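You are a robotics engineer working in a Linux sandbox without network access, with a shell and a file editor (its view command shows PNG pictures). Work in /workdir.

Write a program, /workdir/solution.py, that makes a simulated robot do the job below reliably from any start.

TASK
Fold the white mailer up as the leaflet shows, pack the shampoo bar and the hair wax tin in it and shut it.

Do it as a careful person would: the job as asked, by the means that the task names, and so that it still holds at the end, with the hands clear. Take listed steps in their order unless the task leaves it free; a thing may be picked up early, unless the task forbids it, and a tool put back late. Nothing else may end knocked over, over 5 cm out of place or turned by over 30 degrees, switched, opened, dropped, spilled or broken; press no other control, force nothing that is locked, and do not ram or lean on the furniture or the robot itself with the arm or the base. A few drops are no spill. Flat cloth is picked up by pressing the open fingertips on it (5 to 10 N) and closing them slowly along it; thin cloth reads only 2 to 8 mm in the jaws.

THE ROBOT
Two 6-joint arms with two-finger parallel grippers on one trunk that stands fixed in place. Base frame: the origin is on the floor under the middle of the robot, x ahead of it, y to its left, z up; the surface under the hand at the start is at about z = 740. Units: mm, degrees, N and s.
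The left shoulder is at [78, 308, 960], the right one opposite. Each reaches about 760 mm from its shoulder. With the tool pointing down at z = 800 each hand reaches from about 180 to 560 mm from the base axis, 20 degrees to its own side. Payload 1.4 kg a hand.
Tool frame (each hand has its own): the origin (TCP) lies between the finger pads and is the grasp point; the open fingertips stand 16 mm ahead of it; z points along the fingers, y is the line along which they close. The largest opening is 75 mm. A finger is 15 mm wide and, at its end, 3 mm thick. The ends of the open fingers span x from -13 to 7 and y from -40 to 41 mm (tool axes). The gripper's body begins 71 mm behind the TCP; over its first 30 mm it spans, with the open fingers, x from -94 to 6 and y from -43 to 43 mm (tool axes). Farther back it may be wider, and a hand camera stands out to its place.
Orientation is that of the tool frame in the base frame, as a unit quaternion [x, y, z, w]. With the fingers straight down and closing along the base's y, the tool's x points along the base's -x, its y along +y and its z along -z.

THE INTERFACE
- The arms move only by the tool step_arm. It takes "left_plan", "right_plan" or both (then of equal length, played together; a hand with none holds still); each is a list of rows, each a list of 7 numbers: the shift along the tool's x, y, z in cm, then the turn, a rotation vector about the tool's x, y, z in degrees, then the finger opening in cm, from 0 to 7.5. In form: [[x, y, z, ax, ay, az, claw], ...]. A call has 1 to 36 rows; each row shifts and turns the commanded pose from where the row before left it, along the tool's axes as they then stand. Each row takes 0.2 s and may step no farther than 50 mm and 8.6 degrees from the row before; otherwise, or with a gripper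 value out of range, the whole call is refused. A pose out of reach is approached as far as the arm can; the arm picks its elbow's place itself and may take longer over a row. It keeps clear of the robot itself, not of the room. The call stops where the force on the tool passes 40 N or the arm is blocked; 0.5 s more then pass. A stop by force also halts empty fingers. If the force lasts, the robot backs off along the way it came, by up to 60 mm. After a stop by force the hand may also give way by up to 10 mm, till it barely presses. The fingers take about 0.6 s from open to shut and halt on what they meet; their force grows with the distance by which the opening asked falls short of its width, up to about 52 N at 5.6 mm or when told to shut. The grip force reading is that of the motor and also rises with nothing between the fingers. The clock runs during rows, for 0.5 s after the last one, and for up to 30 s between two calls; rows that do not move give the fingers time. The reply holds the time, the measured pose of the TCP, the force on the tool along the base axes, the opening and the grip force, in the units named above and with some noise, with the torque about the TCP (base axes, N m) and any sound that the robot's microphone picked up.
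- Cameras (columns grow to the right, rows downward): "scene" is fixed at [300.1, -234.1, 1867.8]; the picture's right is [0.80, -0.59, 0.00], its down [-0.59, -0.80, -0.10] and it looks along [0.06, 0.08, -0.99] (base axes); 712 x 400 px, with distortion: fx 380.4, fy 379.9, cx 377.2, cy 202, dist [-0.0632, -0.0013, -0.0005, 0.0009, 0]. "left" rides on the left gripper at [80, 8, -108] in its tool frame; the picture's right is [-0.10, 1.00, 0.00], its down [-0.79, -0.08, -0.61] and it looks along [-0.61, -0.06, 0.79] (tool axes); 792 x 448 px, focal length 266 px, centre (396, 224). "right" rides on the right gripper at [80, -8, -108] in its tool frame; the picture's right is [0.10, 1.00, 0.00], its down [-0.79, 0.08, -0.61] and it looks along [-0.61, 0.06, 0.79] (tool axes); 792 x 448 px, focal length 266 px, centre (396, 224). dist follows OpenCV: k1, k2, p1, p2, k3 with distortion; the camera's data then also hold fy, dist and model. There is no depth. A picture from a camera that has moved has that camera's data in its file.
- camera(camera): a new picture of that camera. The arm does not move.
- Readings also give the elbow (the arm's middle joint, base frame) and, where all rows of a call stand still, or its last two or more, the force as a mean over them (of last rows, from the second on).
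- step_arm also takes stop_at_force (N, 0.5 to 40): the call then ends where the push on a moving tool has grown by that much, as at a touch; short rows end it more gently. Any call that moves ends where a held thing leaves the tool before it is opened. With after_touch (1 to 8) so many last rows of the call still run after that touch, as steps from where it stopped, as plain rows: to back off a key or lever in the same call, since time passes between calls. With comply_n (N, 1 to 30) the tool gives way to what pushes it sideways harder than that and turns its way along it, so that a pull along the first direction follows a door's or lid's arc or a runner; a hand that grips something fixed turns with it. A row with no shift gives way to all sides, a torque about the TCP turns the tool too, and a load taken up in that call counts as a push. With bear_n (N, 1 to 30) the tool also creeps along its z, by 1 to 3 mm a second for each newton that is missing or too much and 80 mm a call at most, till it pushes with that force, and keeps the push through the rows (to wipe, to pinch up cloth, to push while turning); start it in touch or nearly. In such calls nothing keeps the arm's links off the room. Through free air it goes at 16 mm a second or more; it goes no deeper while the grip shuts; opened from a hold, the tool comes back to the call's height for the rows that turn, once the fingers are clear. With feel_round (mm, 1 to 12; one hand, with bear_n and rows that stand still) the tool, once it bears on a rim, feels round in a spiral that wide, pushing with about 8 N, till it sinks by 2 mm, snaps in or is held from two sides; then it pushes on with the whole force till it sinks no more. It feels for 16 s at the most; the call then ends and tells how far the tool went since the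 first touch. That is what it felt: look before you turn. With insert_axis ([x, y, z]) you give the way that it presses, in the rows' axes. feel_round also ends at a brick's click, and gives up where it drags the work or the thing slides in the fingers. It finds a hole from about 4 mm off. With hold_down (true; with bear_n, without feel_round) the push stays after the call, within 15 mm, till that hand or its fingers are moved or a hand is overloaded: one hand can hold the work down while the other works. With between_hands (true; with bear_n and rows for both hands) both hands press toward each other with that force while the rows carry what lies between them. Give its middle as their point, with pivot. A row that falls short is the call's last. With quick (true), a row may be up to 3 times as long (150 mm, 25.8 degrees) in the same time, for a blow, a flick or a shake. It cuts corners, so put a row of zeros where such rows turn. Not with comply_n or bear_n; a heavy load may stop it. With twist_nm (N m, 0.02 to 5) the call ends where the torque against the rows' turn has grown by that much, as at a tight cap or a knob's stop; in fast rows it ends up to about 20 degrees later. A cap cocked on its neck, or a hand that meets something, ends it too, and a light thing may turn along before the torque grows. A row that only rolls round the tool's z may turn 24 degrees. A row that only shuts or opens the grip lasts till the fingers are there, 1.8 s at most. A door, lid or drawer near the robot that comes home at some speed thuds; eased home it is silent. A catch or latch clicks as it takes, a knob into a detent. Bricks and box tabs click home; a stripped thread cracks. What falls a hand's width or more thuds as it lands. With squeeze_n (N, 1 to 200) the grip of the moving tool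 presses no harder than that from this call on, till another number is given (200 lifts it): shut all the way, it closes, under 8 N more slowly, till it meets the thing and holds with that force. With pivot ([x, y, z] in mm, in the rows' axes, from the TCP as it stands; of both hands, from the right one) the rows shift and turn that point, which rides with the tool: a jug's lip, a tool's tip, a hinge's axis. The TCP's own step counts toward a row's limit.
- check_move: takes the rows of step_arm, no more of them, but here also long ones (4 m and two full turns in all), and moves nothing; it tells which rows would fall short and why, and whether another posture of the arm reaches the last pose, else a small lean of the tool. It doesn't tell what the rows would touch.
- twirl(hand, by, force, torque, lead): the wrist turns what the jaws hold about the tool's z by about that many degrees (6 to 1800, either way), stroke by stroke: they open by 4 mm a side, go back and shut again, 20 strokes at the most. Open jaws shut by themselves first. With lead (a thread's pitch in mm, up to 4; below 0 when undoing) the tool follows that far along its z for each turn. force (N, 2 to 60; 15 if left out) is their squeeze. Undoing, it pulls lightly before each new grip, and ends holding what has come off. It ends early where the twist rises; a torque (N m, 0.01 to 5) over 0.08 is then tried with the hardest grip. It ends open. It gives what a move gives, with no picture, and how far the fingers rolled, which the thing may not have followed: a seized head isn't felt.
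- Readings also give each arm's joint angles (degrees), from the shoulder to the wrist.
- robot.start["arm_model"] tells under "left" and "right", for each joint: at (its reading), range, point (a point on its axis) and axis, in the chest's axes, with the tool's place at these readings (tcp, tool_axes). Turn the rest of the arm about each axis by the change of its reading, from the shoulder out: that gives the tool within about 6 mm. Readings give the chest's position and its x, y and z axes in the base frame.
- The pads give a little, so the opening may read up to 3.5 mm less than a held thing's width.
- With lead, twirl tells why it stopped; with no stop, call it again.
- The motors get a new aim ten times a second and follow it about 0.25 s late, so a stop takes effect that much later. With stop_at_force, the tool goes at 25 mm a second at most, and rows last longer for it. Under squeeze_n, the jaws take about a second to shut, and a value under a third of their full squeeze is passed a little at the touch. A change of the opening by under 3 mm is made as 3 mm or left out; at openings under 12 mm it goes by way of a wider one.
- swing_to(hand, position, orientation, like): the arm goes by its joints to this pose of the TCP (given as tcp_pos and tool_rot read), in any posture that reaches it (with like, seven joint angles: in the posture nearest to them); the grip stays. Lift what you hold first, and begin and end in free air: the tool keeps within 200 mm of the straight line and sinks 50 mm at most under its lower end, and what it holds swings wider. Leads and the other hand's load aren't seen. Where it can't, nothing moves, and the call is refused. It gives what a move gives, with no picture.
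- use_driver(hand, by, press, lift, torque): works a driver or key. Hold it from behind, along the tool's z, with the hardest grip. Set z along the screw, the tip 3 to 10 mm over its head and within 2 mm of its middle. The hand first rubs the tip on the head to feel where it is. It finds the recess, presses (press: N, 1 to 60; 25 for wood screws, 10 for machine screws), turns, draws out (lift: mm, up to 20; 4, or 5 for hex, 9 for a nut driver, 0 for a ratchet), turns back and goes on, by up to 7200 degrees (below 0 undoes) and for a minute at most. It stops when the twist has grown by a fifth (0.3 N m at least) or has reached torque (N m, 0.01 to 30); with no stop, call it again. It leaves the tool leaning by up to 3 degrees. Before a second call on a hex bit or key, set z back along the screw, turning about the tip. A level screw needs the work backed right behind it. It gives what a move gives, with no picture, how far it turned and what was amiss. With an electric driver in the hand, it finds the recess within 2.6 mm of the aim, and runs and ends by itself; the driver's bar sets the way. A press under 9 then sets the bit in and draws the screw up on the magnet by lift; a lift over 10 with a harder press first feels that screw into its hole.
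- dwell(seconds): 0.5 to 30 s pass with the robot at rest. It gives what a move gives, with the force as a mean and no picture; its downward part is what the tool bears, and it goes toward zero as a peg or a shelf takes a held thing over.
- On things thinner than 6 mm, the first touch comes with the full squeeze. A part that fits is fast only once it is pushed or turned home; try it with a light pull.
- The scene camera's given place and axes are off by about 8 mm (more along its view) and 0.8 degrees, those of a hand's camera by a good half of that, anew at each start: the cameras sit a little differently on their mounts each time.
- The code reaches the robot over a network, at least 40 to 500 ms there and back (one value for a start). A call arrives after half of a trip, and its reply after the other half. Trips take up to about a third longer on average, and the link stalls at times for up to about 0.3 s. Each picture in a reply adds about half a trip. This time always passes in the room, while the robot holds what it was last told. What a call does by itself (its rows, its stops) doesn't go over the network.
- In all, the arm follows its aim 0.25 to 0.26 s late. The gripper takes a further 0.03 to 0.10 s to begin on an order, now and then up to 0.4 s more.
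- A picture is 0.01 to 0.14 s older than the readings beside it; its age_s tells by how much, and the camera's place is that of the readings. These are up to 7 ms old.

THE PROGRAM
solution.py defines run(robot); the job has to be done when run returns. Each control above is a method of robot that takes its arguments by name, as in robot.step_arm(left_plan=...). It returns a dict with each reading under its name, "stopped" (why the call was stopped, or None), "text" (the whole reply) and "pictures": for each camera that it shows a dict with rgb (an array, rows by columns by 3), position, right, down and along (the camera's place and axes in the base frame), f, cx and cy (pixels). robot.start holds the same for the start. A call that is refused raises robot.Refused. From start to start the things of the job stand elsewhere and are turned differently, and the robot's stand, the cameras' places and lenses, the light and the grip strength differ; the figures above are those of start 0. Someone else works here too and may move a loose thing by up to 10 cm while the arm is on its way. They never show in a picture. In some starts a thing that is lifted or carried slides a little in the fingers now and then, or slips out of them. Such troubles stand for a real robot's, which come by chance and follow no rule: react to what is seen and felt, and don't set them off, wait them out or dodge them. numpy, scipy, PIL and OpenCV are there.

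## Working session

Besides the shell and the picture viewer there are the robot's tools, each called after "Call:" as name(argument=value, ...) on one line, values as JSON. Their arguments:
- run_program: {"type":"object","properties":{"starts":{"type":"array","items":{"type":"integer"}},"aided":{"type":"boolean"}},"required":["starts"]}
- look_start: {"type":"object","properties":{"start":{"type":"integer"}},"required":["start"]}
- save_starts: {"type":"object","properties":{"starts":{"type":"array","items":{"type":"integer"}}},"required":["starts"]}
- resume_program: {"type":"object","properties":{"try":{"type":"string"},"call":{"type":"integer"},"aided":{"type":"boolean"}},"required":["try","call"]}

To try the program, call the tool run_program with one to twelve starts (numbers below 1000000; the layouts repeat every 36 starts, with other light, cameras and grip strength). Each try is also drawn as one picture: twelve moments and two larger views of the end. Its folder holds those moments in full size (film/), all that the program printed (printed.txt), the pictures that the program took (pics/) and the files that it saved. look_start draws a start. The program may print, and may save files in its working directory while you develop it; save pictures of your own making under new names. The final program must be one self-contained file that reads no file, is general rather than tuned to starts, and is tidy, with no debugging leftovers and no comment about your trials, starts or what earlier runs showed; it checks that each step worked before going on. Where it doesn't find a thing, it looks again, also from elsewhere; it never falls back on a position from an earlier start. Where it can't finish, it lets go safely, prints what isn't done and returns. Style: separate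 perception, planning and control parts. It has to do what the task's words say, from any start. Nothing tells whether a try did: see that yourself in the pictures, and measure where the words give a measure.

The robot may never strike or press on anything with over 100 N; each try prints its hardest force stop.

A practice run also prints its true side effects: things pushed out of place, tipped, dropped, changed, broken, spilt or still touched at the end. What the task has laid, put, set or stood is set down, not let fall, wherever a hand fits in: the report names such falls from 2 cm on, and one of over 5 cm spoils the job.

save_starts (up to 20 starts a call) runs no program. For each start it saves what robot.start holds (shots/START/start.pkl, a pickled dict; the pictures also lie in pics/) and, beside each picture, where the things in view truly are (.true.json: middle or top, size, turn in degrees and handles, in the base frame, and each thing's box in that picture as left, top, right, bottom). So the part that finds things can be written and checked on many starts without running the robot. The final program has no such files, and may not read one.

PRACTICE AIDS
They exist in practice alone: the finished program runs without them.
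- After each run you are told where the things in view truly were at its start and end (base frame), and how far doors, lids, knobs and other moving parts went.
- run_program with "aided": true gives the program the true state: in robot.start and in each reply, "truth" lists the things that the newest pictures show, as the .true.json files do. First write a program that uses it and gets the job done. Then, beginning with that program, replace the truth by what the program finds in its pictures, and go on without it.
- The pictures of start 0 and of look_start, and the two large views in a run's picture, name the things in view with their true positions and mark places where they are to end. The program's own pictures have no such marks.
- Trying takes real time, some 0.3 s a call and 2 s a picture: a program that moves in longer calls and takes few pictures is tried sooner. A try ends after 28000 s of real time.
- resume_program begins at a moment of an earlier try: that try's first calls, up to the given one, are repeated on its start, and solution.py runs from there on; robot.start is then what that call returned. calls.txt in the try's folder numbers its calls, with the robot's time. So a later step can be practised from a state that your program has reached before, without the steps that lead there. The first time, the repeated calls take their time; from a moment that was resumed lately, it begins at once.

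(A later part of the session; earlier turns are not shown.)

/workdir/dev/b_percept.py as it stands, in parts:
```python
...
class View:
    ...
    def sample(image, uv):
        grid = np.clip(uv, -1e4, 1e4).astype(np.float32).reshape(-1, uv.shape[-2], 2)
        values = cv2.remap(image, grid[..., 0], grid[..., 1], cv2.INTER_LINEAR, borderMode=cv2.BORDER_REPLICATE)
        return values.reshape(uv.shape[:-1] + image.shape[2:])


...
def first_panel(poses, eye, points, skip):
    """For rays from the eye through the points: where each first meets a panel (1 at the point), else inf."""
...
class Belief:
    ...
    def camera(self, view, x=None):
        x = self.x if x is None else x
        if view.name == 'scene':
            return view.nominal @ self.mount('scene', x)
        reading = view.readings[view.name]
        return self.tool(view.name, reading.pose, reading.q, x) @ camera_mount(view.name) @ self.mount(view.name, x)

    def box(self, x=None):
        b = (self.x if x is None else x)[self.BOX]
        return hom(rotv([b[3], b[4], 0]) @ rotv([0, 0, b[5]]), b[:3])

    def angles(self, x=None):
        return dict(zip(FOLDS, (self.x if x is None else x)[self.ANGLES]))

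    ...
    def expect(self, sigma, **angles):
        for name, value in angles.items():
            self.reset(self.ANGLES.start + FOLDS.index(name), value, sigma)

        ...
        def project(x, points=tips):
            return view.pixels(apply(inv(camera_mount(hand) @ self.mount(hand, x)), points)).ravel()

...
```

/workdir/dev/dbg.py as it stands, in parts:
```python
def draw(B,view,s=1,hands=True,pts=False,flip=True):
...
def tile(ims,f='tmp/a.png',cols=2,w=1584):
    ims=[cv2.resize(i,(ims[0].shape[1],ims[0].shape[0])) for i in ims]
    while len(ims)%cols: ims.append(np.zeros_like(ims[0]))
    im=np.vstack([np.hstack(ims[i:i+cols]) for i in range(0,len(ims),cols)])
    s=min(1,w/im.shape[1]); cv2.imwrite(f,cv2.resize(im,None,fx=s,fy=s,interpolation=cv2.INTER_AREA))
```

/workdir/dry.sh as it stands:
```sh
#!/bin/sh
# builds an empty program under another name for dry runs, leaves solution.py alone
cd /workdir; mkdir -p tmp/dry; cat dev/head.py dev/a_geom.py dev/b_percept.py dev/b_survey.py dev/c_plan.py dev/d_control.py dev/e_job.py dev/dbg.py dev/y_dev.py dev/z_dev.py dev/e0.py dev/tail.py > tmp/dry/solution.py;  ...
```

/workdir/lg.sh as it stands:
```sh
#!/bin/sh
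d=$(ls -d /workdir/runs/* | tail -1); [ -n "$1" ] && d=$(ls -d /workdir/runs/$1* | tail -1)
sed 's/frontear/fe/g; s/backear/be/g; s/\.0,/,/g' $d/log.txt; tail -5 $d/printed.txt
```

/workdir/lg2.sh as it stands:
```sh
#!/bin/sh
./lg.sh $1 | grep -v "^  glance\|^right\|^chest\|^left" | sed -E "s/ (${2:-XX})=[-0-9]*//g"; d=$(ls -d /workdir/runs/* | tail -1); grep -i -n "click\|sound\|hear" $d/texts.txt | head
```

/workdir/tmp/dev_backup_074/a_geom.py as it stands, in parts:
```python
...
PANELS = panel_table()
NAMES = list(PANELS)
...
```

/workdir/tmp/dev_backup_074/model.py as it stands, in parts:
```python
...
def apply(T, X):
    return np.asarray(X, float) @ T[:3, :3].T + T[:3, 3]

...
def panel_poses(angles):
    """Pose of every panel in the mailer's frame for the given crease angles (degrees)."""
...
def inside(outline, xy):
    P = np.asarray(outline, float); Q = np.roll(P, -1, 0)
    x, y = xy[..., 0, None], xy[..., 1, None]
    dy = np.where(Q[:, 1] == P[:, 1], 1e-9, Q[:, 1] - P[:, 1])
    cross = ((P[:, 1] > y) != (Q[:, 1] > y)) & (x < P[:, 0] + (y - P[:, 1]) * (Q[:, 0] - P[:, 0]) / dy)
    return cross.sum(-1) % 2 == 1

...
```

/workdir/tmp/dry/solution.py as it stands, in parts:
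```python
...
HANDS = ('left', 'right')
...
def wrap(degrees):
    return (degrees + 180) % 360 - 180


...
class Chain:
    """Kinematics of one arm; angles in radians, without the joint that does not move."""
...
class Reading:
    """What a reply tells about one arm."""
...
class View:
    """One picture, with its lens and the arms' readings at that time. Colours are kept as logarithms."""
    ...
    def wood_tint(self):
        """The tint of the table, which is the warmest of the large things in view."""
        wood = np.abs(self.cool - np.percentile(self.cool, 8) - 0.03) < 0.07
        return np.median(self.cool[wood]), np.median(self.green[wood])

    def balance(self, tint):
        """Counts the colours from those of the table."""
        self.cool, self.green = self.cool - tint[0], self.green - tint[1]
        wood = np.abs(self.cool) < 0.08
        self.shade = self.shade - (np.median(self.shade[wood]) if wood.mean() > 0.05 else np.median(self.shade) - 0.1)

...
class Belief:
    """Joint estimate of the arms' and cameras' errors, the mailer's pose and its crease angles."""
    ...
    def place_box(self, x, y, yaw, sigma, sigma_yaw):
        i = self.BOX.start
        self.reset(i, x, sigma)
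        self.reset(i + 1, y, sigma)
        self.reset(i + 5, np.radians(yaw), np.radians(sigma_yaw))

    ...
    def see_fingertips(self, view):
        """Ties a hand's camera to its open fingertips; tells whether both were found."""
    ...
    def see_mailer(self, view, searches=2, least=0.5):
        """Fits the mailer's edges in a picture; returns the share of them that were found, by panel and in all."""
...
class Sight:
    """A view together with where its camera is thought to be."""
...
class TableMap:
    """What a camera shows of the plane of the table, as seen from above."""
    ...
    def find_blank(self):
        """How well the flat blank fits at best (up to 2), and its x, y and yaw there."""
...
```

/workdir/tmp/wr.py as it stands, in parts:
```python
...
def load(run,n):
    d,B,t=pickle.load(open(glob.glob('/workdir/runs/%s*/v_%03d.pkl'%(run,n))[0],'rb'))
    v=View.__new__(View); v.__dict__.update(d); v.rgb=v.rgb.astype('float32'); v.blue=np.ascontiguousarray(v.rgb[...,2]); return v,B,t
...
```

View /workdir/tmp/a.png

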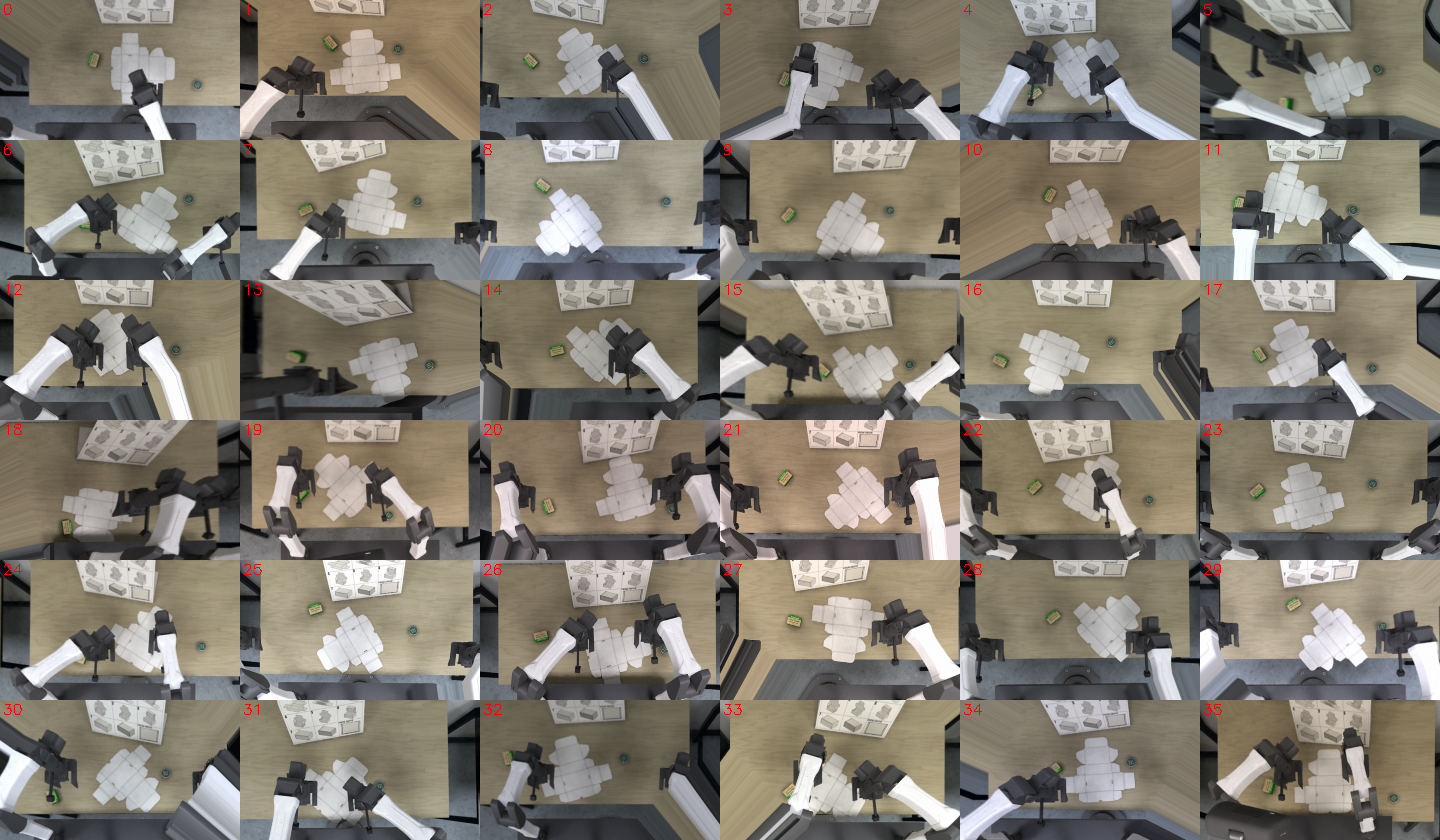

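```bash
cd /workdir; grep -v glance runs/074*/log.txt | head -30; sed -n 1,60p dev/srch.py
```

```text
lid lean 0 w 70 shift force 7 tip moved [13.4  0.9] card moved [9. 3.] hand turned 0.8 card turned 0.0 F [-6.  -1.7  5.9]
lid lean 0 w 0 shift force 7 tip moved [-18.7  -2.3] card moved [-15.5  -4.2] hand turned 0.0 card turned -2.0 F [3.7 0.9 3.6]
lid lean 20 w 70 shift force 7 tip moved [22.   3.2] card moved [19.4  4.4] hand turned 0.8 card turned 2.0 F [-5.8 -1.4  4.9]
  !! margin right 4 joint 4 aim 0
  !! margin right 5 joint 4 aim 0
lid lean 20 w 0 shift force 7 tip moved [-12.8  -1.8] card moved [-11.7  -2.7] hand turned 0.1 card turned -1.0 F [4.7 1.9 5.7]
lid lean -20 w 70 shift force 7 tip moved [ 1.5 -1. ] card moved [-0.  0.] hand turned -0.1 card turned 0.0 F [-3.2 -0.9 14.8]
lid lean -20 w 0 shift force 7 tip moved [-16.1  -3.1] card moved [-11.7  -3.6] hand turned -0.1 card turned -1.0 F [2.8 1.1 3.8]
lid lean 0 turn force 3 tip moved [-7.5  1.3] card moved [5.7 0.6] hand turned -19.2 card turned 1.0 F [1.5 1.4 1.8]
lid lean 0 turn force 10 tip moved [-7.8 -4.8] card moved [-1.  0.] hand turned 19.0 card turned 0.0 F [ 0.5 -0.5  7.6]
lid lean 20 turn force 3 tip moved [-6.7  0.2] card moved [6.7 0.7] hand turned -19.0 card turned 1.0 F [2.6 1.6 1.2]
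lid lean 20 turn force 10 tip moved [8.7 3.3] card moved [-0.  0.] hand turned 18.6 card turned 0.0 F [-2.3 -2.2  7.7]
ear+wing lean 0 turn force 3 tip moved [-7.3 -0.4] card moved [2. 1.] hand turned -19.4 card turned 0.0 F [-0.8 -0.4  1.6]
ear+wing lean 0 turn force 10 tip moved [ 1.3 -1.8] card moved [ 1.2 -2.6] hand turned 18.5 card turned 11.0 F [-0.6 -1.   7.2]
ear+wing lean 20 turn force 3 tip moved [-5.5 -1.6] card moved [6.6 0.3] hand turned -19.0 card turned 1.0 F [ 0.  -0.4  1.2]
ear+wing lean 20 turn force 10 tip moved [10.   6.9] card moved [ 1.7 -0.1] hand turned 18.5 card turned 4.0 F [3.7 0.4 9.1]
"""Fast clearance and joint margin of poses, for choosing orientations."""
import sys, pickle, itertools; sys.path.insert(0, '/workdir/tmp/dry')
import solution as S
from solution import *
START = pickle.load(open('/workdir/shots/26/start.pkl', 'rb'))
CH = {h: Chain(START, h) for h in HANDS}
_P = {n: (lambda g: g[inside(PANELS[n][3], g)])(np.mgrid[-214:215:7., -113:267:7.].reshape(2, -1).T) for n in NAMES}
_P = {n: np.vstack([np.c_[g, np.zeros(len(g))], EDGE_AT[EDGE_PANEL == i]]) for i, (n, g) in enumerate(_P.items())}
LAB = np.concatenate([[i] * len(_P[n]) for i, n in enumerate(NAMES)])
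def cloud(angles):
    PP = panel_poses(angles); return np.vstack([apply(PP[n], _P[n]) for n in NAMES]) + [0, 0, 1.5]
_E = {}
def planes(h, w):
    k = (h, round(w / 2))
    if k not in _E:
        H = hand_hulls(h, w)
        _E[k] = ([np.unique(np.round(ConvexHull(p).equations, 4), axis=0) for p in H], np.vstack([hull_points(p, 9)[0] for p in H]), np.vstack(H[10:]))
    return _E[k]
def dist(h, T, w, P):
    Yp = apply(inv(T), P); D = np.array([(Yp @ E[:, :3].T + E[:, 3]).max(1) for E in planes(h, w)[0]])
    return D.min(0), D.argmin(0)
def seg(P, a, b):
    d = b - a; u = np.clip((P - a) @ d / (d @ d), 0, 1)
    return np.linalg.norm(P - a - u[:, None] * d, axis=1)
def ik(h, T, q=None):
    c = CH[h]; best = None
    for q0 in ([q] if q is not None else []) + [rest_posture(c, T)]:
        q1, short = c.solve(T, q0, 60)
        m = np.degrees(np.minimum(q1 - c.limits[:, 0], c.limits[:, 1] - q1))
        if best is None or m.min() - short > best[1]: best = (q1, m.min() - short, int(m.argmin()) + 1)
        if short < 1: break
    return best
def judge(h, aim, P, M, q=None, touch=None, tip=TIP, near=22, other=None):
    """Returns {what: gap}, q. touch: panels that the finger's end may touch."""
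    T, w = aim.pose, aim.opening; out = {}
    q, m, j = ik(h, M @ T, q); out['j%d' % j] = m - 5
    if m < -5: return out, q
    t = apply(T, tip); r = np.linalg.norm(P - t, axis=1); k = r < 260
    own = np.isin(LAB, [NAMES.index(n) for n in touch or []])
    k &= ~(own & (r < near))
    d, part = dist(h, T, w, P[k]); d = d - 1.5 + 7 * own[k] * (part < 10)
    i = d.argmin(); out['%s-%s' % (PARTS[part[i]], NAMES[LAB[k][i]])] = d[i]
    rods = [(apply(inv(M), a), apply(inv(M), b), r) for a, b, r in CH[h].rods(q)]
    out['rod-box'] = min((seg(P, a, b) - r).min() for a, b, r in rods)
    C = apply(T, planes(h, w)[1]); far = np.linalg.norm(C - t, axis=1) > 45
    out['table'] = min(C[far, 2].min(), min(min(a[2], b[2]) - r for a, b, r in rods))
    B = apply(M, C); bm = lambda B: np.linalg.norm(np.maximum(0, np.c_[B[:, 0] - 175, 795 - B[:, 2], B[:, 2] - 925]), axis=1).min()
    out['beam'] = min([bm(B)] + [bm(apply(M, a + np.linspace(0, 1, 8)[:, None] * (b - a))) - r for a, b, r in rods]) - 5
    if other:
        oh, oa, orods = other
        out['hands'] = dist(oh, oa.pose, oa.opening, C)[0].min() - 8
        OC = apply(oa.pose, planes(oh, oa.opening)[1])
        out['rods'] = min([(seg(C, a, b) - r).min() for a, b, r in orods] + [(seg(OC, a, b) - r).min() for a, b, r in rods] + [(seg(a + np.linspace(0, 1, 8)[:, None] * (b - a), c, d) - r - r2).min() for a, b, r in rods for c, d, r2 in orods]) - 8
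    return out, q
def fixed(h, aim, M):
    q = ik(h, M @ aim.pose)[0]
    return h, aim, [(apply(inv(M), a), apply(inv(M), b), r) for a, b, r in CH[h].rods(q)]
def az(a): return np.array([np.cos(np.radians(a)), np.sin(np.radians(a)), 0])
def orient(shank, lean, roll):
    """shank: azimuth to which the body leans; roll 0 = camera down, 180 = camera up."""
```

```bash
cd /workdir; cat > tmp/r6.py <<'EOF'
import sys, pickle; sys.path.insert(0, '/workdir/tmp/dry')
from solution import *
poses=np.load('/workdir/tmp/poses.npy')
for s in range(36):
    st=pickle.load(open('/workdir/shots/%d/start.pkl'%s,'rb'))
    ch={h:Chain(st,h) for h in HANDS}; B=Belief(ch); rd={h:Reading(st,h) for h in HANDS}
    V=[]
    for cam in ('scene','left','right'):
        v=View(cam,st['pictures'][cam],rd); v.balance(v.wood_tint()); ft=cam=='scene' or B.see_fingertips(v)
        V.append((TableMap(Sight(v,B)).find_blank(),v,ft))
    V.sort(key=lambda a:-a[0][0])
    _,x,y,yaw=V[0][0]; B.place_box(x,y,yaw,30,5); t=''
    for f,v,ft in V:
        sh=B.see_mailer(v,searches=3,least=0.7); t+=' %s%s %.2f/%.2f'%(v.name[0],'' if ft else '!',f[0],sh['all'])
    b=B.x[B.BOX]
    print('%2d'%s,t,'| %.0f %.0f %.1f'%(b[0]-poses[s][0],b[1]-poses[s][1],wrap(np.degrees(b[5]-poses[s][2]))),np.sqrt(np.diag(B.P))[B.BOX][:2])
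EOF
./dry.sh tmp/r6.py
```

```text
 0  r 1.55/1.00 s 1.48/0.99 l! 1.02/0.97 | 1 -1 0.3 [5.8 5.9]
 1  s 1.88/1.00 l 1.51/0.98 r 1.44/0.91 | 3 -0 -0.3 [5.6 5.5]
 2  s 1.61/1.00 r 1.36/1.00 l 0.92/0.95 | 3 6 0.8 [5.5 5.7]
 3  l! 1.59/0.99 s 1.30/0.97 r! 0.92/0.96 | -2 -3 -0.4 [5.8 5.9]
 4  s 1.45/1.00 r! 1.36/0.98 l 1.15/0.99 | -1 4 0.8 [5.7 5.5]
 5  s 1.70/0.94 r! 1.39/0.97 l 1.15/0.97 | -9 1 0.6 [5.9 5.6]
 6  s 1.56/0.99 l 1.39/0.96 r 1.19/1.00 | 3 -0 -0.2 [5.8 5.7]
 7  s 1.74/1.00 r 1.42/0.89 l 0.84/0.99 | -16 0 0.6 [5.7 5.7]
 8  s 1.34/1.00 l 1.05/0.95 r! 0.64/1.00 | 4 -6 -0.3 [5.9 6.1]
 9  s 1.50/0.96 r 1.30/0.96 l! 1.06/0.97 | -2 -2 -0.5 [5.6 5.6]
10  s 1.66/1.00 r! 1.39/0.94 l! 1.14/0.99 | 5 -4 -0.4 [6.1 5.7]
11  s 1.52/0.95 l! 1.13/0.98 r 0.80/0.98 | -7 9 0.8 [5.6 6. ]
12  l 1.54/0.99 r 1.49/1.00 s 0.91/0.88 | -0 -2 -0.1 [5.6 5.8]
13  s 1.63/0.99 r 1.49/0.96 l 1.12/1.00 | -4 1 -0.2 [5.  5.4]
14  s 1.36/1.00 l 1.25/0.98 r 1.19/0.98 | -9 5 -0.2 [5.7 5.6]
15  s 1.64/0.93 r 1.24/0.87 l 1.04/0.98 | -17 -8 -0.2 [5.7 5.3]
16  s 1.61/0.98 l! 1.26/0.96 r 1.17/1.00 | 7 -3 -0.0 [5.7 5.6]
17  s 1.37/0.99 l 1.37/0.97 r 1.29/0.99 | 3 4 1.2 [5.5 5.6]
18  l! 1.36/1.00 r 1.32/0.98 s 1.17/0.88 | 2 3 0.5 [5.6 5.6]
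19  l 1.69/0.99 s 1.48/1.00 r 1.43/1.00 | 0 -4 -0.4 [5.6 5.7]
20  s 1.52/1.00 r 1.49/0.97 l 1.11/0.99 | 7 6 0.7 [6.  5.4]
21  s 1.79/1.00 r! 1.74/0.99 l 1.32/0.99 | 5 2 -0.3 [5.9 5.6]
22  r 1.60/1.00 l 1.43/0.86 s 1.19/1.00 | -1 3 0.8 [5.8 5.8]
23  s 1.92/1.00 l! 1.19/0.98 r 0.78/0.96 | 11 -3 -0.3 [5.7 5.8]
24  r 1.71/0.97 l 1.46/0.92 s 1.05/0.99 | 3 6 -0.1 [5.7 5.6]
25  s 1.89/1.00 r 1.37/0.99 l! 1.07/0.97 | 4 1 -0.4 [5.6 5.7]
26  l 1.51/0.97 s 1.28/0.86 r 0.94/0.99 | -3 9 -0.3 [5.5 5.5]
27  s 1.59/1.00 l 1.48/0.97 r 1.39/0.91 | 5 1 -0.1 [5.7 5.8]
28  s 1.65/0.99 r! 1.49/0.99 l 1.18/0.96 | -1 6 1.0 [6.1 5.6]
29  s 1.50/1.00 l 0.98/0.98 r! 0.81/0.97 | -3 -3 -0.0 [6.  5.6]
30  s 1.88/1.00 l 1.24/0.94 r 1.09/0.97 | -1 2 0.1 [5.4 5.5]
31  r 1.36/0.96 l! 1.35/0.99 s 0.99/0.99 | -9 2 0.2 [5.8 5.6]
32  s 1.63/1.00 r 1.19/0.99 l 1.14/1.00 | -6 -0 1.1 [5.9 5.6]
33  l 1.31/0.98 r 1.18/0.95 s 0.88/0.94 | -5 -3 -0.3 [5.4 5.6]
34  s 1.78/0.99 l 1.64/0.99 r 1.27/0.98 | 10 -0 -0.4 [5.7 5.5]
35  l 1.78/0.99 r 1.63/0.98 s 1.37/1.00 | 3 -1 -0.7 [5.6 5.7]
```

```bash
cd /workdir; cat > tmp/v3.py <<'EOF'
exec(open('/workdir/tmp/ld.py').read())
ims=[]
for a in sys.argv[1:]:
    run,n=a.split('/'); v,B,(box,ang)=load(run,int(n))
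    A=B.angles(); A.update(ang); B.place_box(box[0],box[1],box[3],2,1)
    for k,a in A.items(): B.expect(2,**{k:a})
    sh=B.see_mailer(v); print(run,n,{k:round(x,2) for k,x in sh.items()},{k:round(x) for k,x in ang.items() if abs(x)>2},{k:round(B.angles()[k]) for k,x in ang.items() if abs(x-B.angles()[k])>2})
    ims.append(draw(B,v,hands=False,pts=True))
tile(ims,'/workdir/tmp/a.png')
EOF
./dry.sh tmp/v3.py 038/105 038/110 038/126 038/84 070/297 070/337
```

```text
038 105 {'front': np.float64(0.19), 'tuck': np.float64(0.78), 'backearR': np.float64(0.88), 'frontearR': np.float64(0.2), 'wingR': np.float64(0.84), 'backearL': np.float64(1.0), 'wingL': np.float64(1.0), 'all': np.float64(0.65)} {'front': 67, 'back': 82, 'backearR': -8, 'lid': 7, 'backearL': -8} {}
038 110 {'front': np.float64(0.19), 'tuck': np.float64(1.0), 'backearR': np.float64(1.0), 'frontearR': np.float64(0.36), 'wingR': np.float64(0.8), 'backearL': np.float64(1.0), 'wingL': np.float64(1.0), 'all': np.float64(0.65)} {'front': 72, 'back': 82, 'backearR': -8, 'lid': 7, 'backearL': -8} {}
038 126 {'front': np.float64(0.4), 'tuck': np.float64(1.0), 'backearR': np.float64(1.0), 'frontearR': np.float64(0.82), 'wingR': np.float64(0.75), 'backearL': np.float64(1.0), 'wingL': np.float64(0.89), 'all': np.float64(0.69)} {'front': 85, 'back': 82, 'backearR': -8, 'frontearR': -9, 'lid': 7, 'frontearL': -9, 'backearL': -8} {}
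038 84 {'back': np.float64(0.85), 'lid': np.float64(0.83), 'tuck': np.float64(0.77), 'wingR': np.float64(0.83), 'wingL': np.float64(1.0), 'all': np.float64(0.86)} {'back': 84, 'lid': 5, 'backearL': -8, 'backearR': -8} {}
070 297 {'innerR': np.float64(1.0), 'wingR': np.float64(1.0), 'outerL': np.float64(0.94), 'topL': np.float64(0.72), 'innerL': np.float64(0.12), 'wingL': np.float64(1.0), 'all': np.float64(0.85)} {'front': 90, 'frontearL': 90, 'innerL': 98, 'topL': 81, 'outerL': 90, 'wingR': 27, 'backearL': 90, 'back': 90, 'topR': 80, 'innerR': 99, 'lid': -8, 'outerR': 90} {'topL': 83}
070 337 {'lid': np.float64(1.0), 'tuck': np.float64(0.29), 'wingR': np.float64(1.0), 'outerL': np.float64(0.97), 'topL': np.float64(0.89), 'wingL': np.float64(0.96), 'all': np.float64(0.8)} {'front': 90, 'innerR': 99, 'topR': 80, 'outerR': 90, 'backearR': 90, 'wingL': 90, 'topL': 81, 'back': 89, 'wingR': 88, 'outerL': 90, 'backearL': 89, 'innerL': 98} {}
```

View /workdir/tmp/a.png

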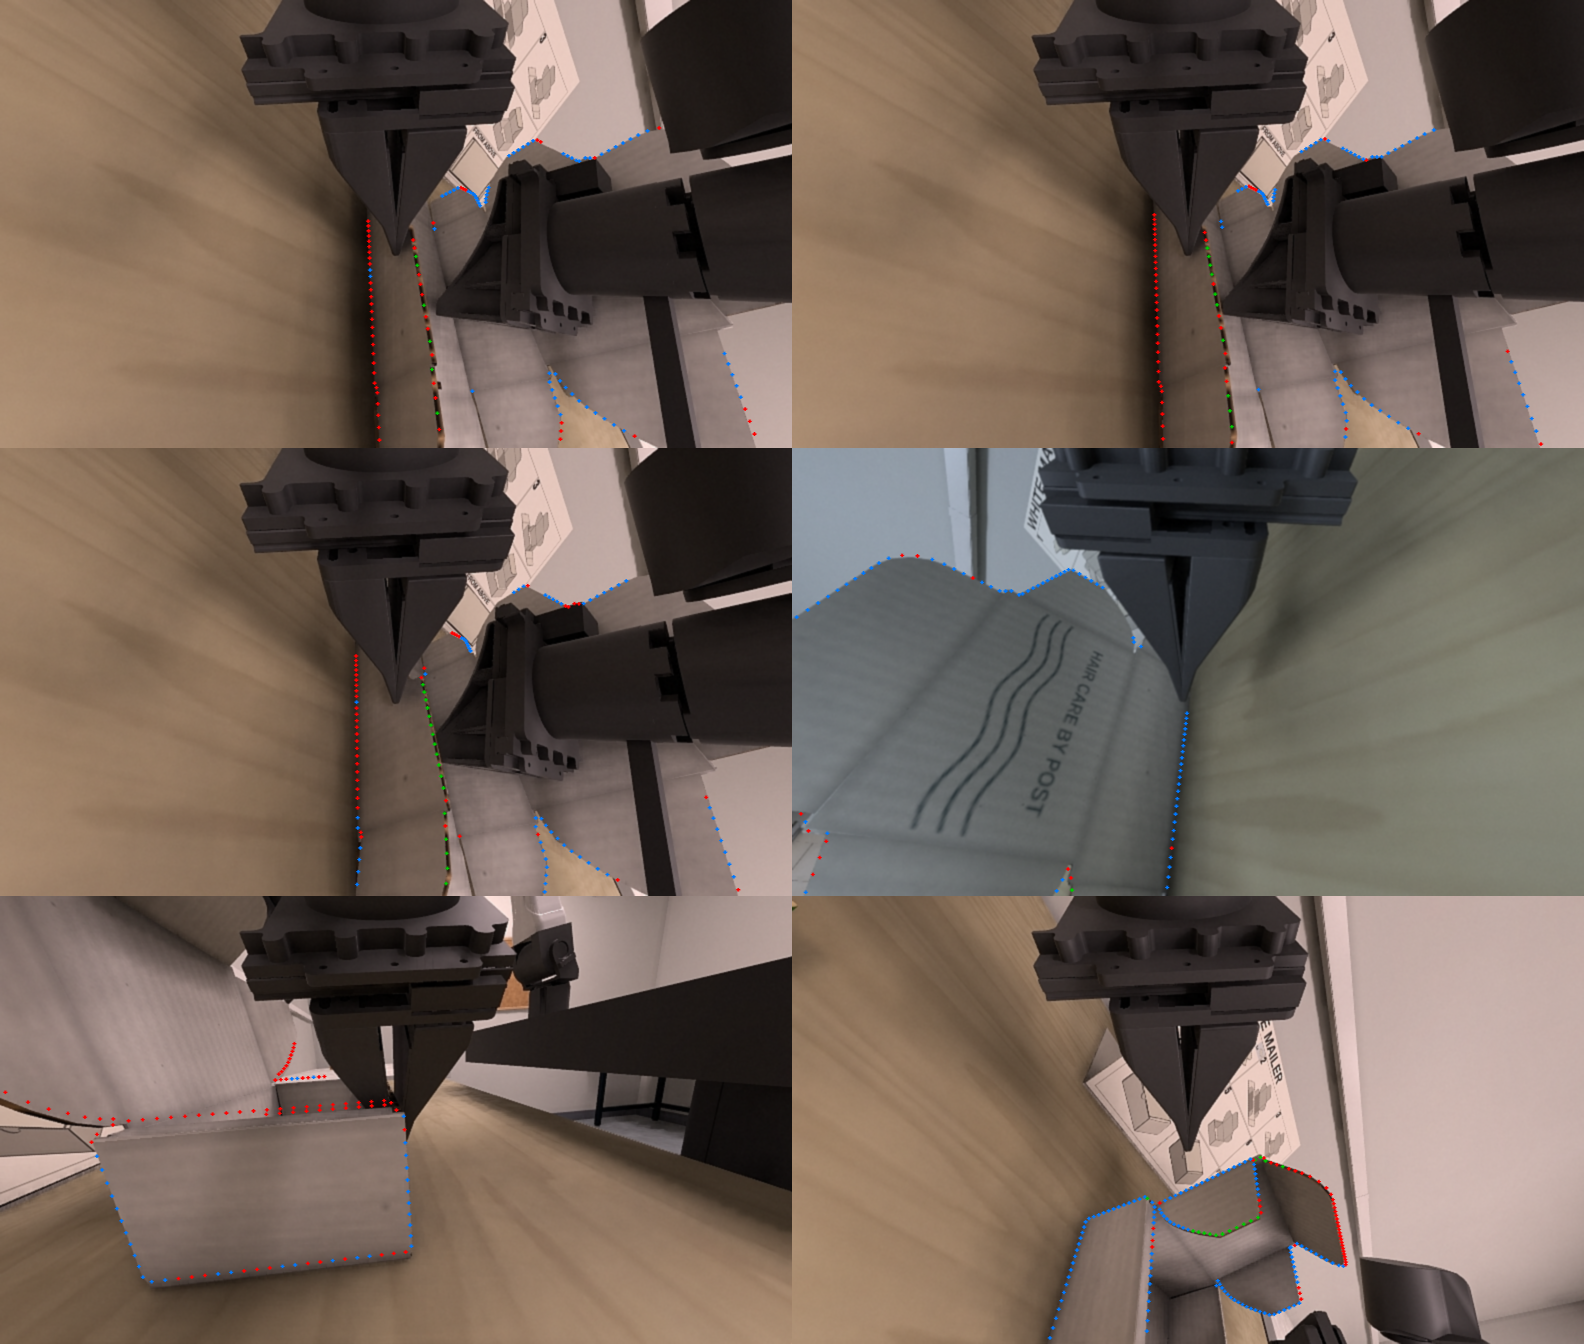

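```bash
cd /workdir; cat > tmp/t.py <<'EOF'
exec(open('/workdir/tmp/ld.py').read())
R=[]
for run in ('038','039','066','070','055_start25','055_start4','055_start5','055_start9'):
  for n in views(run):
    v,B,(box,ang)=load(run,n)
    if not box or box[4]>1 or v.name=='scene': continue
    A=B.angles(); A.update(ang); B.place_box(box[0],box[1],box[3],1,0.5)
    for k,a in A.items(): B.expect(1,**{k:a})
    if B.see_mailer(v)['all']<0.55: continue
    cam=B.camera(v); S=Sight(v,B); PP=panel_poses(B.angles()); poses=np.array([B.box()@PP[m] for m in NAMES])
    for i,m in enumerate(NAMES):
        g=np.mgrid[-214:215:9.,-113:267:9.].reshape(2,-1).T
        k=np.all([inside(PANELS[m][3],g+d) for d in ([5,5],[-5,5],[5,-5],[-5,-5])],0); g=g[k]
        if not len(g): continue
        P=apply(poses[i],np.c_[g,np.zeros(len(g))]); uv,seen=S.project(P); seen&=first_panel(poses,cam[:3,3],P,np.full(len(P),i))>1.2
        nz=poses[i][2,2]*np.sign((cam[:3,3]-poses[i][:3,3])@poses[i][:3,2])
        if seen.sum()>3: R.append(np.c_[np.full(seen.sum(),nz),v.sample(v.cool,uv)[seen],v.sample(v.shade,uv)[seen]])
R=np.vstack(R); np.set_printoptions(precision=2)
for a in np.arange(-1,1,0.2):
    k=(R[:,0]>a)&(R[:,0]<=a+0.201)
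    if k.sum(): print('%.1f'%a,k.sum(),np.percentile(R[k,1],[3,10,50,97]),np.percentile(R[k,2],[3,10,50,97]))
EOF
./dry.sh tmp/t.py
```

```text
-0.8 214 [0.03 0.06 0.1  0.12] [-0.65 -0.59 -0.41 -0.16]
-0.4 577 [0.06 0.08 0.16 0.18] [-0.4  -0.31 -0.    0.19]
-0.2 3590 [-0.05  0.15  0.22  0.24] [-0.45 -0.18  0.11  0.32]
-0.0 7664 [0.16 0.19 0.24 0.26] [-0.59 -0.28  0.14  0.47]
0.2 2503 [0.21 0.22 0.24 0.29] [-0.25 -0.05  0.27  0.52]
0.4 776 [0.21 0.22 0.24 0.3 ] [-0.06  0.05  0.26  0.49]
0.6 69 [0.19 0.2  0.21 0.23] [0.2  0.25 0.27 0.29]
0.8 52275 [0.21 0.23 0.24 0.26] [-0.2   0.18  0.42  0.64]
```

```bash
cd /workdir; sed -n 1,48p runs/074*/texts.txt | cut -c1-220; ls runs/074*/pics | head -20; ls runs/074*/pics | wc -l; grep -h "stopped\|Stopped" runs/0[3-7]*/texts.txt | sed 's/[0-9.]\+/N/g' | sort | uniq -c | sort -rn | head
```

```text
1 step_arm {'left_plan': 8, 'right_plan': 8} 
 t: 2.3
left_tcp_pos: [329.9, 341.7, 921.2]
left_tool_rot: [-0.001, 1.0, 0.007, -0.001]
left_force: [-1.5, 0.1, -0.6]
left_wrist_torque: [0.04, 0.01, 0.04]
left_gripper_width: 74.9
left_grasp_force: 0.1
left_joint angles: [-7.2, 11.2, 0.0, 105.8, 63.1, 90.8, -7.1]
left_elbow: [131.1, 308.9, 1219.1]
right_tcp_pos: [328.6, -340.5, 919.8]
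right_tool_rot: [-0.001, 1.0, -0.002, 0.0]
right_force: [0.1, 0.6, 0.4]
right_wrist_torque: [-0.04, 0.02, -0.04]
right_gripper_width: 74.9
right_grasp_force: 0.1
right_joint angles: [-7.3, 10.9, 0.0, 106.4, 62.7, 90.2, -7.4]
right_elbow: [128.8, -309.0, 1219.0]
left joints allow a turn about the tool's z of: [110.0, -130.0]
right joints allow a turn about the tool's z of: [130.0, -110.0]
chest position: [0.1, 0.1, 959.9]
chest axes: [[1.0, 0.0, 0.0], [0.0, 1.0, 0.0], [0.0, 0.0, 1.0]]
2 camera {'camera': 'scene'} 
 taken
3 step_arm {'right_plan': 10} 
 t: 5.4
left_tcp_pos: [330.0, 342.1, 921.0]
left_tool_rot: [-0.001, 1.0, 0.007, -0.001]
left_force: [-1.4, -1.0, -0.3]
left_wrist_torque: [0.04, 0.04, 0.03]
left_gripper_width: 74.9
left_grasp_force: 0.0
left_joint angles: [-7.3, 11.2, 0.0, 105.8, 63.0, 90.8, -7.2]
left_elbow: [131.1, 308.9, 1219.1]
right_tcp_pos: [383.3, -199.8, 771.0]
right_tool_rot: [-0.112, 0.994, 0.0, 0.002]
right_force: [4.1, 2.0, -2.6]
right_wrist_torque: [-0.04, 0.07, 0.09]
right_gripper_width: 69.2
right_grasp_force: 0.0
right_joint angles: [16.7, 38.2, 0.0, 103.6, 38.0, 90.0, 3.9]
right_elbow: [235.9, -246.9, 1167.1]
right joints allow a turn about the tool's z of: [120.0, -120.0]
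chest position: [0.1, 0.1, 959.9]
chest axes: [[1.0, 0.0, 0.0], [0.0, 1.0, 0.0], [0.0, 0.0, 1.0]]
4 step_arm {'right_plan': 7} 
 t: 7.5
left_tcp_pos: [330.1, 342.0, 921.0]
000_left.json
000_left.png
000_right.json
000_right.png
000_scene.json
000_scene.png
002_scene.json
002_scene.png
010_scene.json
010_scene.png
018_scene.json
018_scene.png
025_scene.json
025_scene.png
032_scene.json
032_scene.png
039_scene.json
039_scene.png
046_scene.json
046_scene.png
34
      6 stopped in row N (left hand): the held thing left the tool; the commanded pose is now the measured one
      1 stopped in row N (left hand): the force on the tool passed its limit at N N (the readings are from after the stop); the commanded pose is now the measured one
```

```bash
cd /workdir; ./lg2.sh 034 "feL|feR|beL|beR" | cut -c1-170 | tail -32; ./lg2.sh 038 "feL|feR|beL|beR" | cut -c1-170
```

```text
dragged B[376.0 -12.4 741.5 yaw 179.7 tilt 0.0]  T[388, -17, 742, -175, 0] 
  fit 31 scene share 1.00 B[385.8 -15.5 741.5 yaw -175.3 tilt 0.0] 
T[388, -17, 742, -175, 0] 
checkpoint 31
  fit 39 right share 0.81 B[387.8 -17.8 741.5 yaw -175.1 tilt 0.1] 
41 t=77 prised r tip [ -5.  197.  126.8] aim [ -0.  216.7 136.2] F [-0.6  0.3 -0.6] w69.2 T[388, -17, 741, -175, 0] lid=6
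  see 45 back -0.0 T[388, -17, 741, -175, 0] tuck=-1 lid=6
checkpoint 45
51 t=100 far r tip [  0.4 -12.3 198. ] aim [  0.   -9.3 198.3] F [-0.3  1.8  2.3] w0.0 T[388, -17, 741, -175, 0] tuck=4 back=90 lid=24
53 t=106 slid r tip [-2.  71.7 55.8] aim [ 0.  68.2 48.7] F [1.  2.1 5.4] w0.0 T[388, -17, 741, -175, 0] lid=10 back=68 tuck=1
checkpoint 53
54 t=108 peak 112 reached 114 M 130 r tip [-2.  30.  58.7] aim [ 0.  35.6 49. ] F [-0.8  2.6  2.5] w0.0 T[388, -17, 741, -175, 0] back=109 lid=10 tuck=1
  see 58 back 67.0 T[388, -17, 741, -175, 0] back=67 lid=10 tuck=1
59 t=114 peak 142 reached 140 M 130 r tip [-1.1 16.7 34.2] aim [ 0.  14.1 34.9] F [-4.6  4.4  1.9] w0.0 T[388, -17, 741, -175, 0] back=135 lid=10 tuck=1
  see 63 back 70.5 T[388, -17, 741, -175, 0] back=70 lid=10 tuck=1
70 t=126 peak 152 reached 150 M 628 r tip [-2.1  9.  29.9] aim [ 0.   8.8 27.6] F [ 4.4  6.9 13.4] w0.0 T[388, -17, 741, -175, 0] back=143 tuck=1
  see 74 back 83.0 T[388, -17, 741, -175, 0] back=83 lid=8 tuck=1
76 t=135 peak 152 reached 151 M 662 r tip [ 5.7  6.5 29.8] aim [ 0.   8.8 27.6] F [ 3.5  7.5 14.4] w0.0 T[388, -17, 741, -175, 0] back=145 lid=-2 tuck=1
  see 80 back 84.5 T[388, -17, 741, -175, 0] back=84 lid=5 tuck=1
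T[388, -17, 741, -175, 0] back=84 lid=5 tuck=1
checkpoint 83
T[388, -17, 741, -175, 0] back=84 lid=5 tuck=1
87 t=153 pinch r tip [  0.5  58.  191.1] aim [  0.   57.1 192.7] F [-0.2 -0.7  0.8] w2.7 T[388, -17, 742, -175, 0] tuck=1 lid=6 back=84
88 t=157 tipped r tip [  0.3 151.6 164.8] aim [ -0.  152.9 164.9] F [1.2 0.1 0.5] w2.7 T[391, -25, 755, -175, 15] tuck=-1 lid=6 back=71
93 t=164 under l tip [ 19.3 -96.2   0.7] aim [ 20.  -95.5   1.5] F [ 1.4 -0.5  1.3] w0.0 T[391, -24, 755, -175, 15] tuck=-1 lid=6 back=71
checkpoint 100
101 t=181 mid l tip [ 22.2 -67.   42.6] aim [ 20.  -69.4  41.8] F [ 0.4 -3.9 -4.7] w0.0 T[395, -30, 741, -175, 0] front=70 back=82 outerR=1 lid=7
103 t=185 peak 112 reached 113 M 233 l tip [ 24.1 -38.7  38.9] aim [ 20.  -37.8  43.4] F [ 1.7 -4.8  2.3] w0.0 T[395, -30, 741, -175, 0] front=108 back=82 outerR=1 lid=7
  see 107 front 66.9 T[395, -30, 741, -175, 0] front=67 back=82 outerR=1 lid=7
108 t=190 peak 140 reached 142 M 233 l tip [ 21.7 -22.9  27. ] aim [ 20.  -19.5  31.8] F [-0.7 -5.6  2.5] w0.0 T[395, -30, 741, -175, 0] front=136 back=82 lid=7
  see 112 front 71.6 T[395, -30, 741, -175, 0] front=72 back=82 lid=7
118 t=201 peak 152 reached 151 M 428 l tip [ 21.8 -17.2  23.8] aim [ 20.  -14.1  24.8] F [-1.3 -7.   9.4] w0.0 T[395, -30, 741, -175, 0] front=144 back=82 lid=7
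  see 122 front 83.4 T[395, -31, 741, -175, 0] front=83 back=82 lid=7
124 t=209 peak 152 reached 151 M 454 l tip [ 22.3 -15.7  24.5] aim [ 20.  -14.1  24.8] F [-1.1 -6.8  9.4] w0.0 T[395, -31, 741, -175, 0] front=145 back=82 lid=7
  see 128 front 85.0 T[395, -31, 741, -175, 0] front=85 back=82 lid=7
T[395, -31, 741, -175, 0] front=85 lid=7 back=82
  see 135 front 85.0 T[395, -31, 741, -175, 0] lid=7 back=82 front=85
checkpoint 135
```

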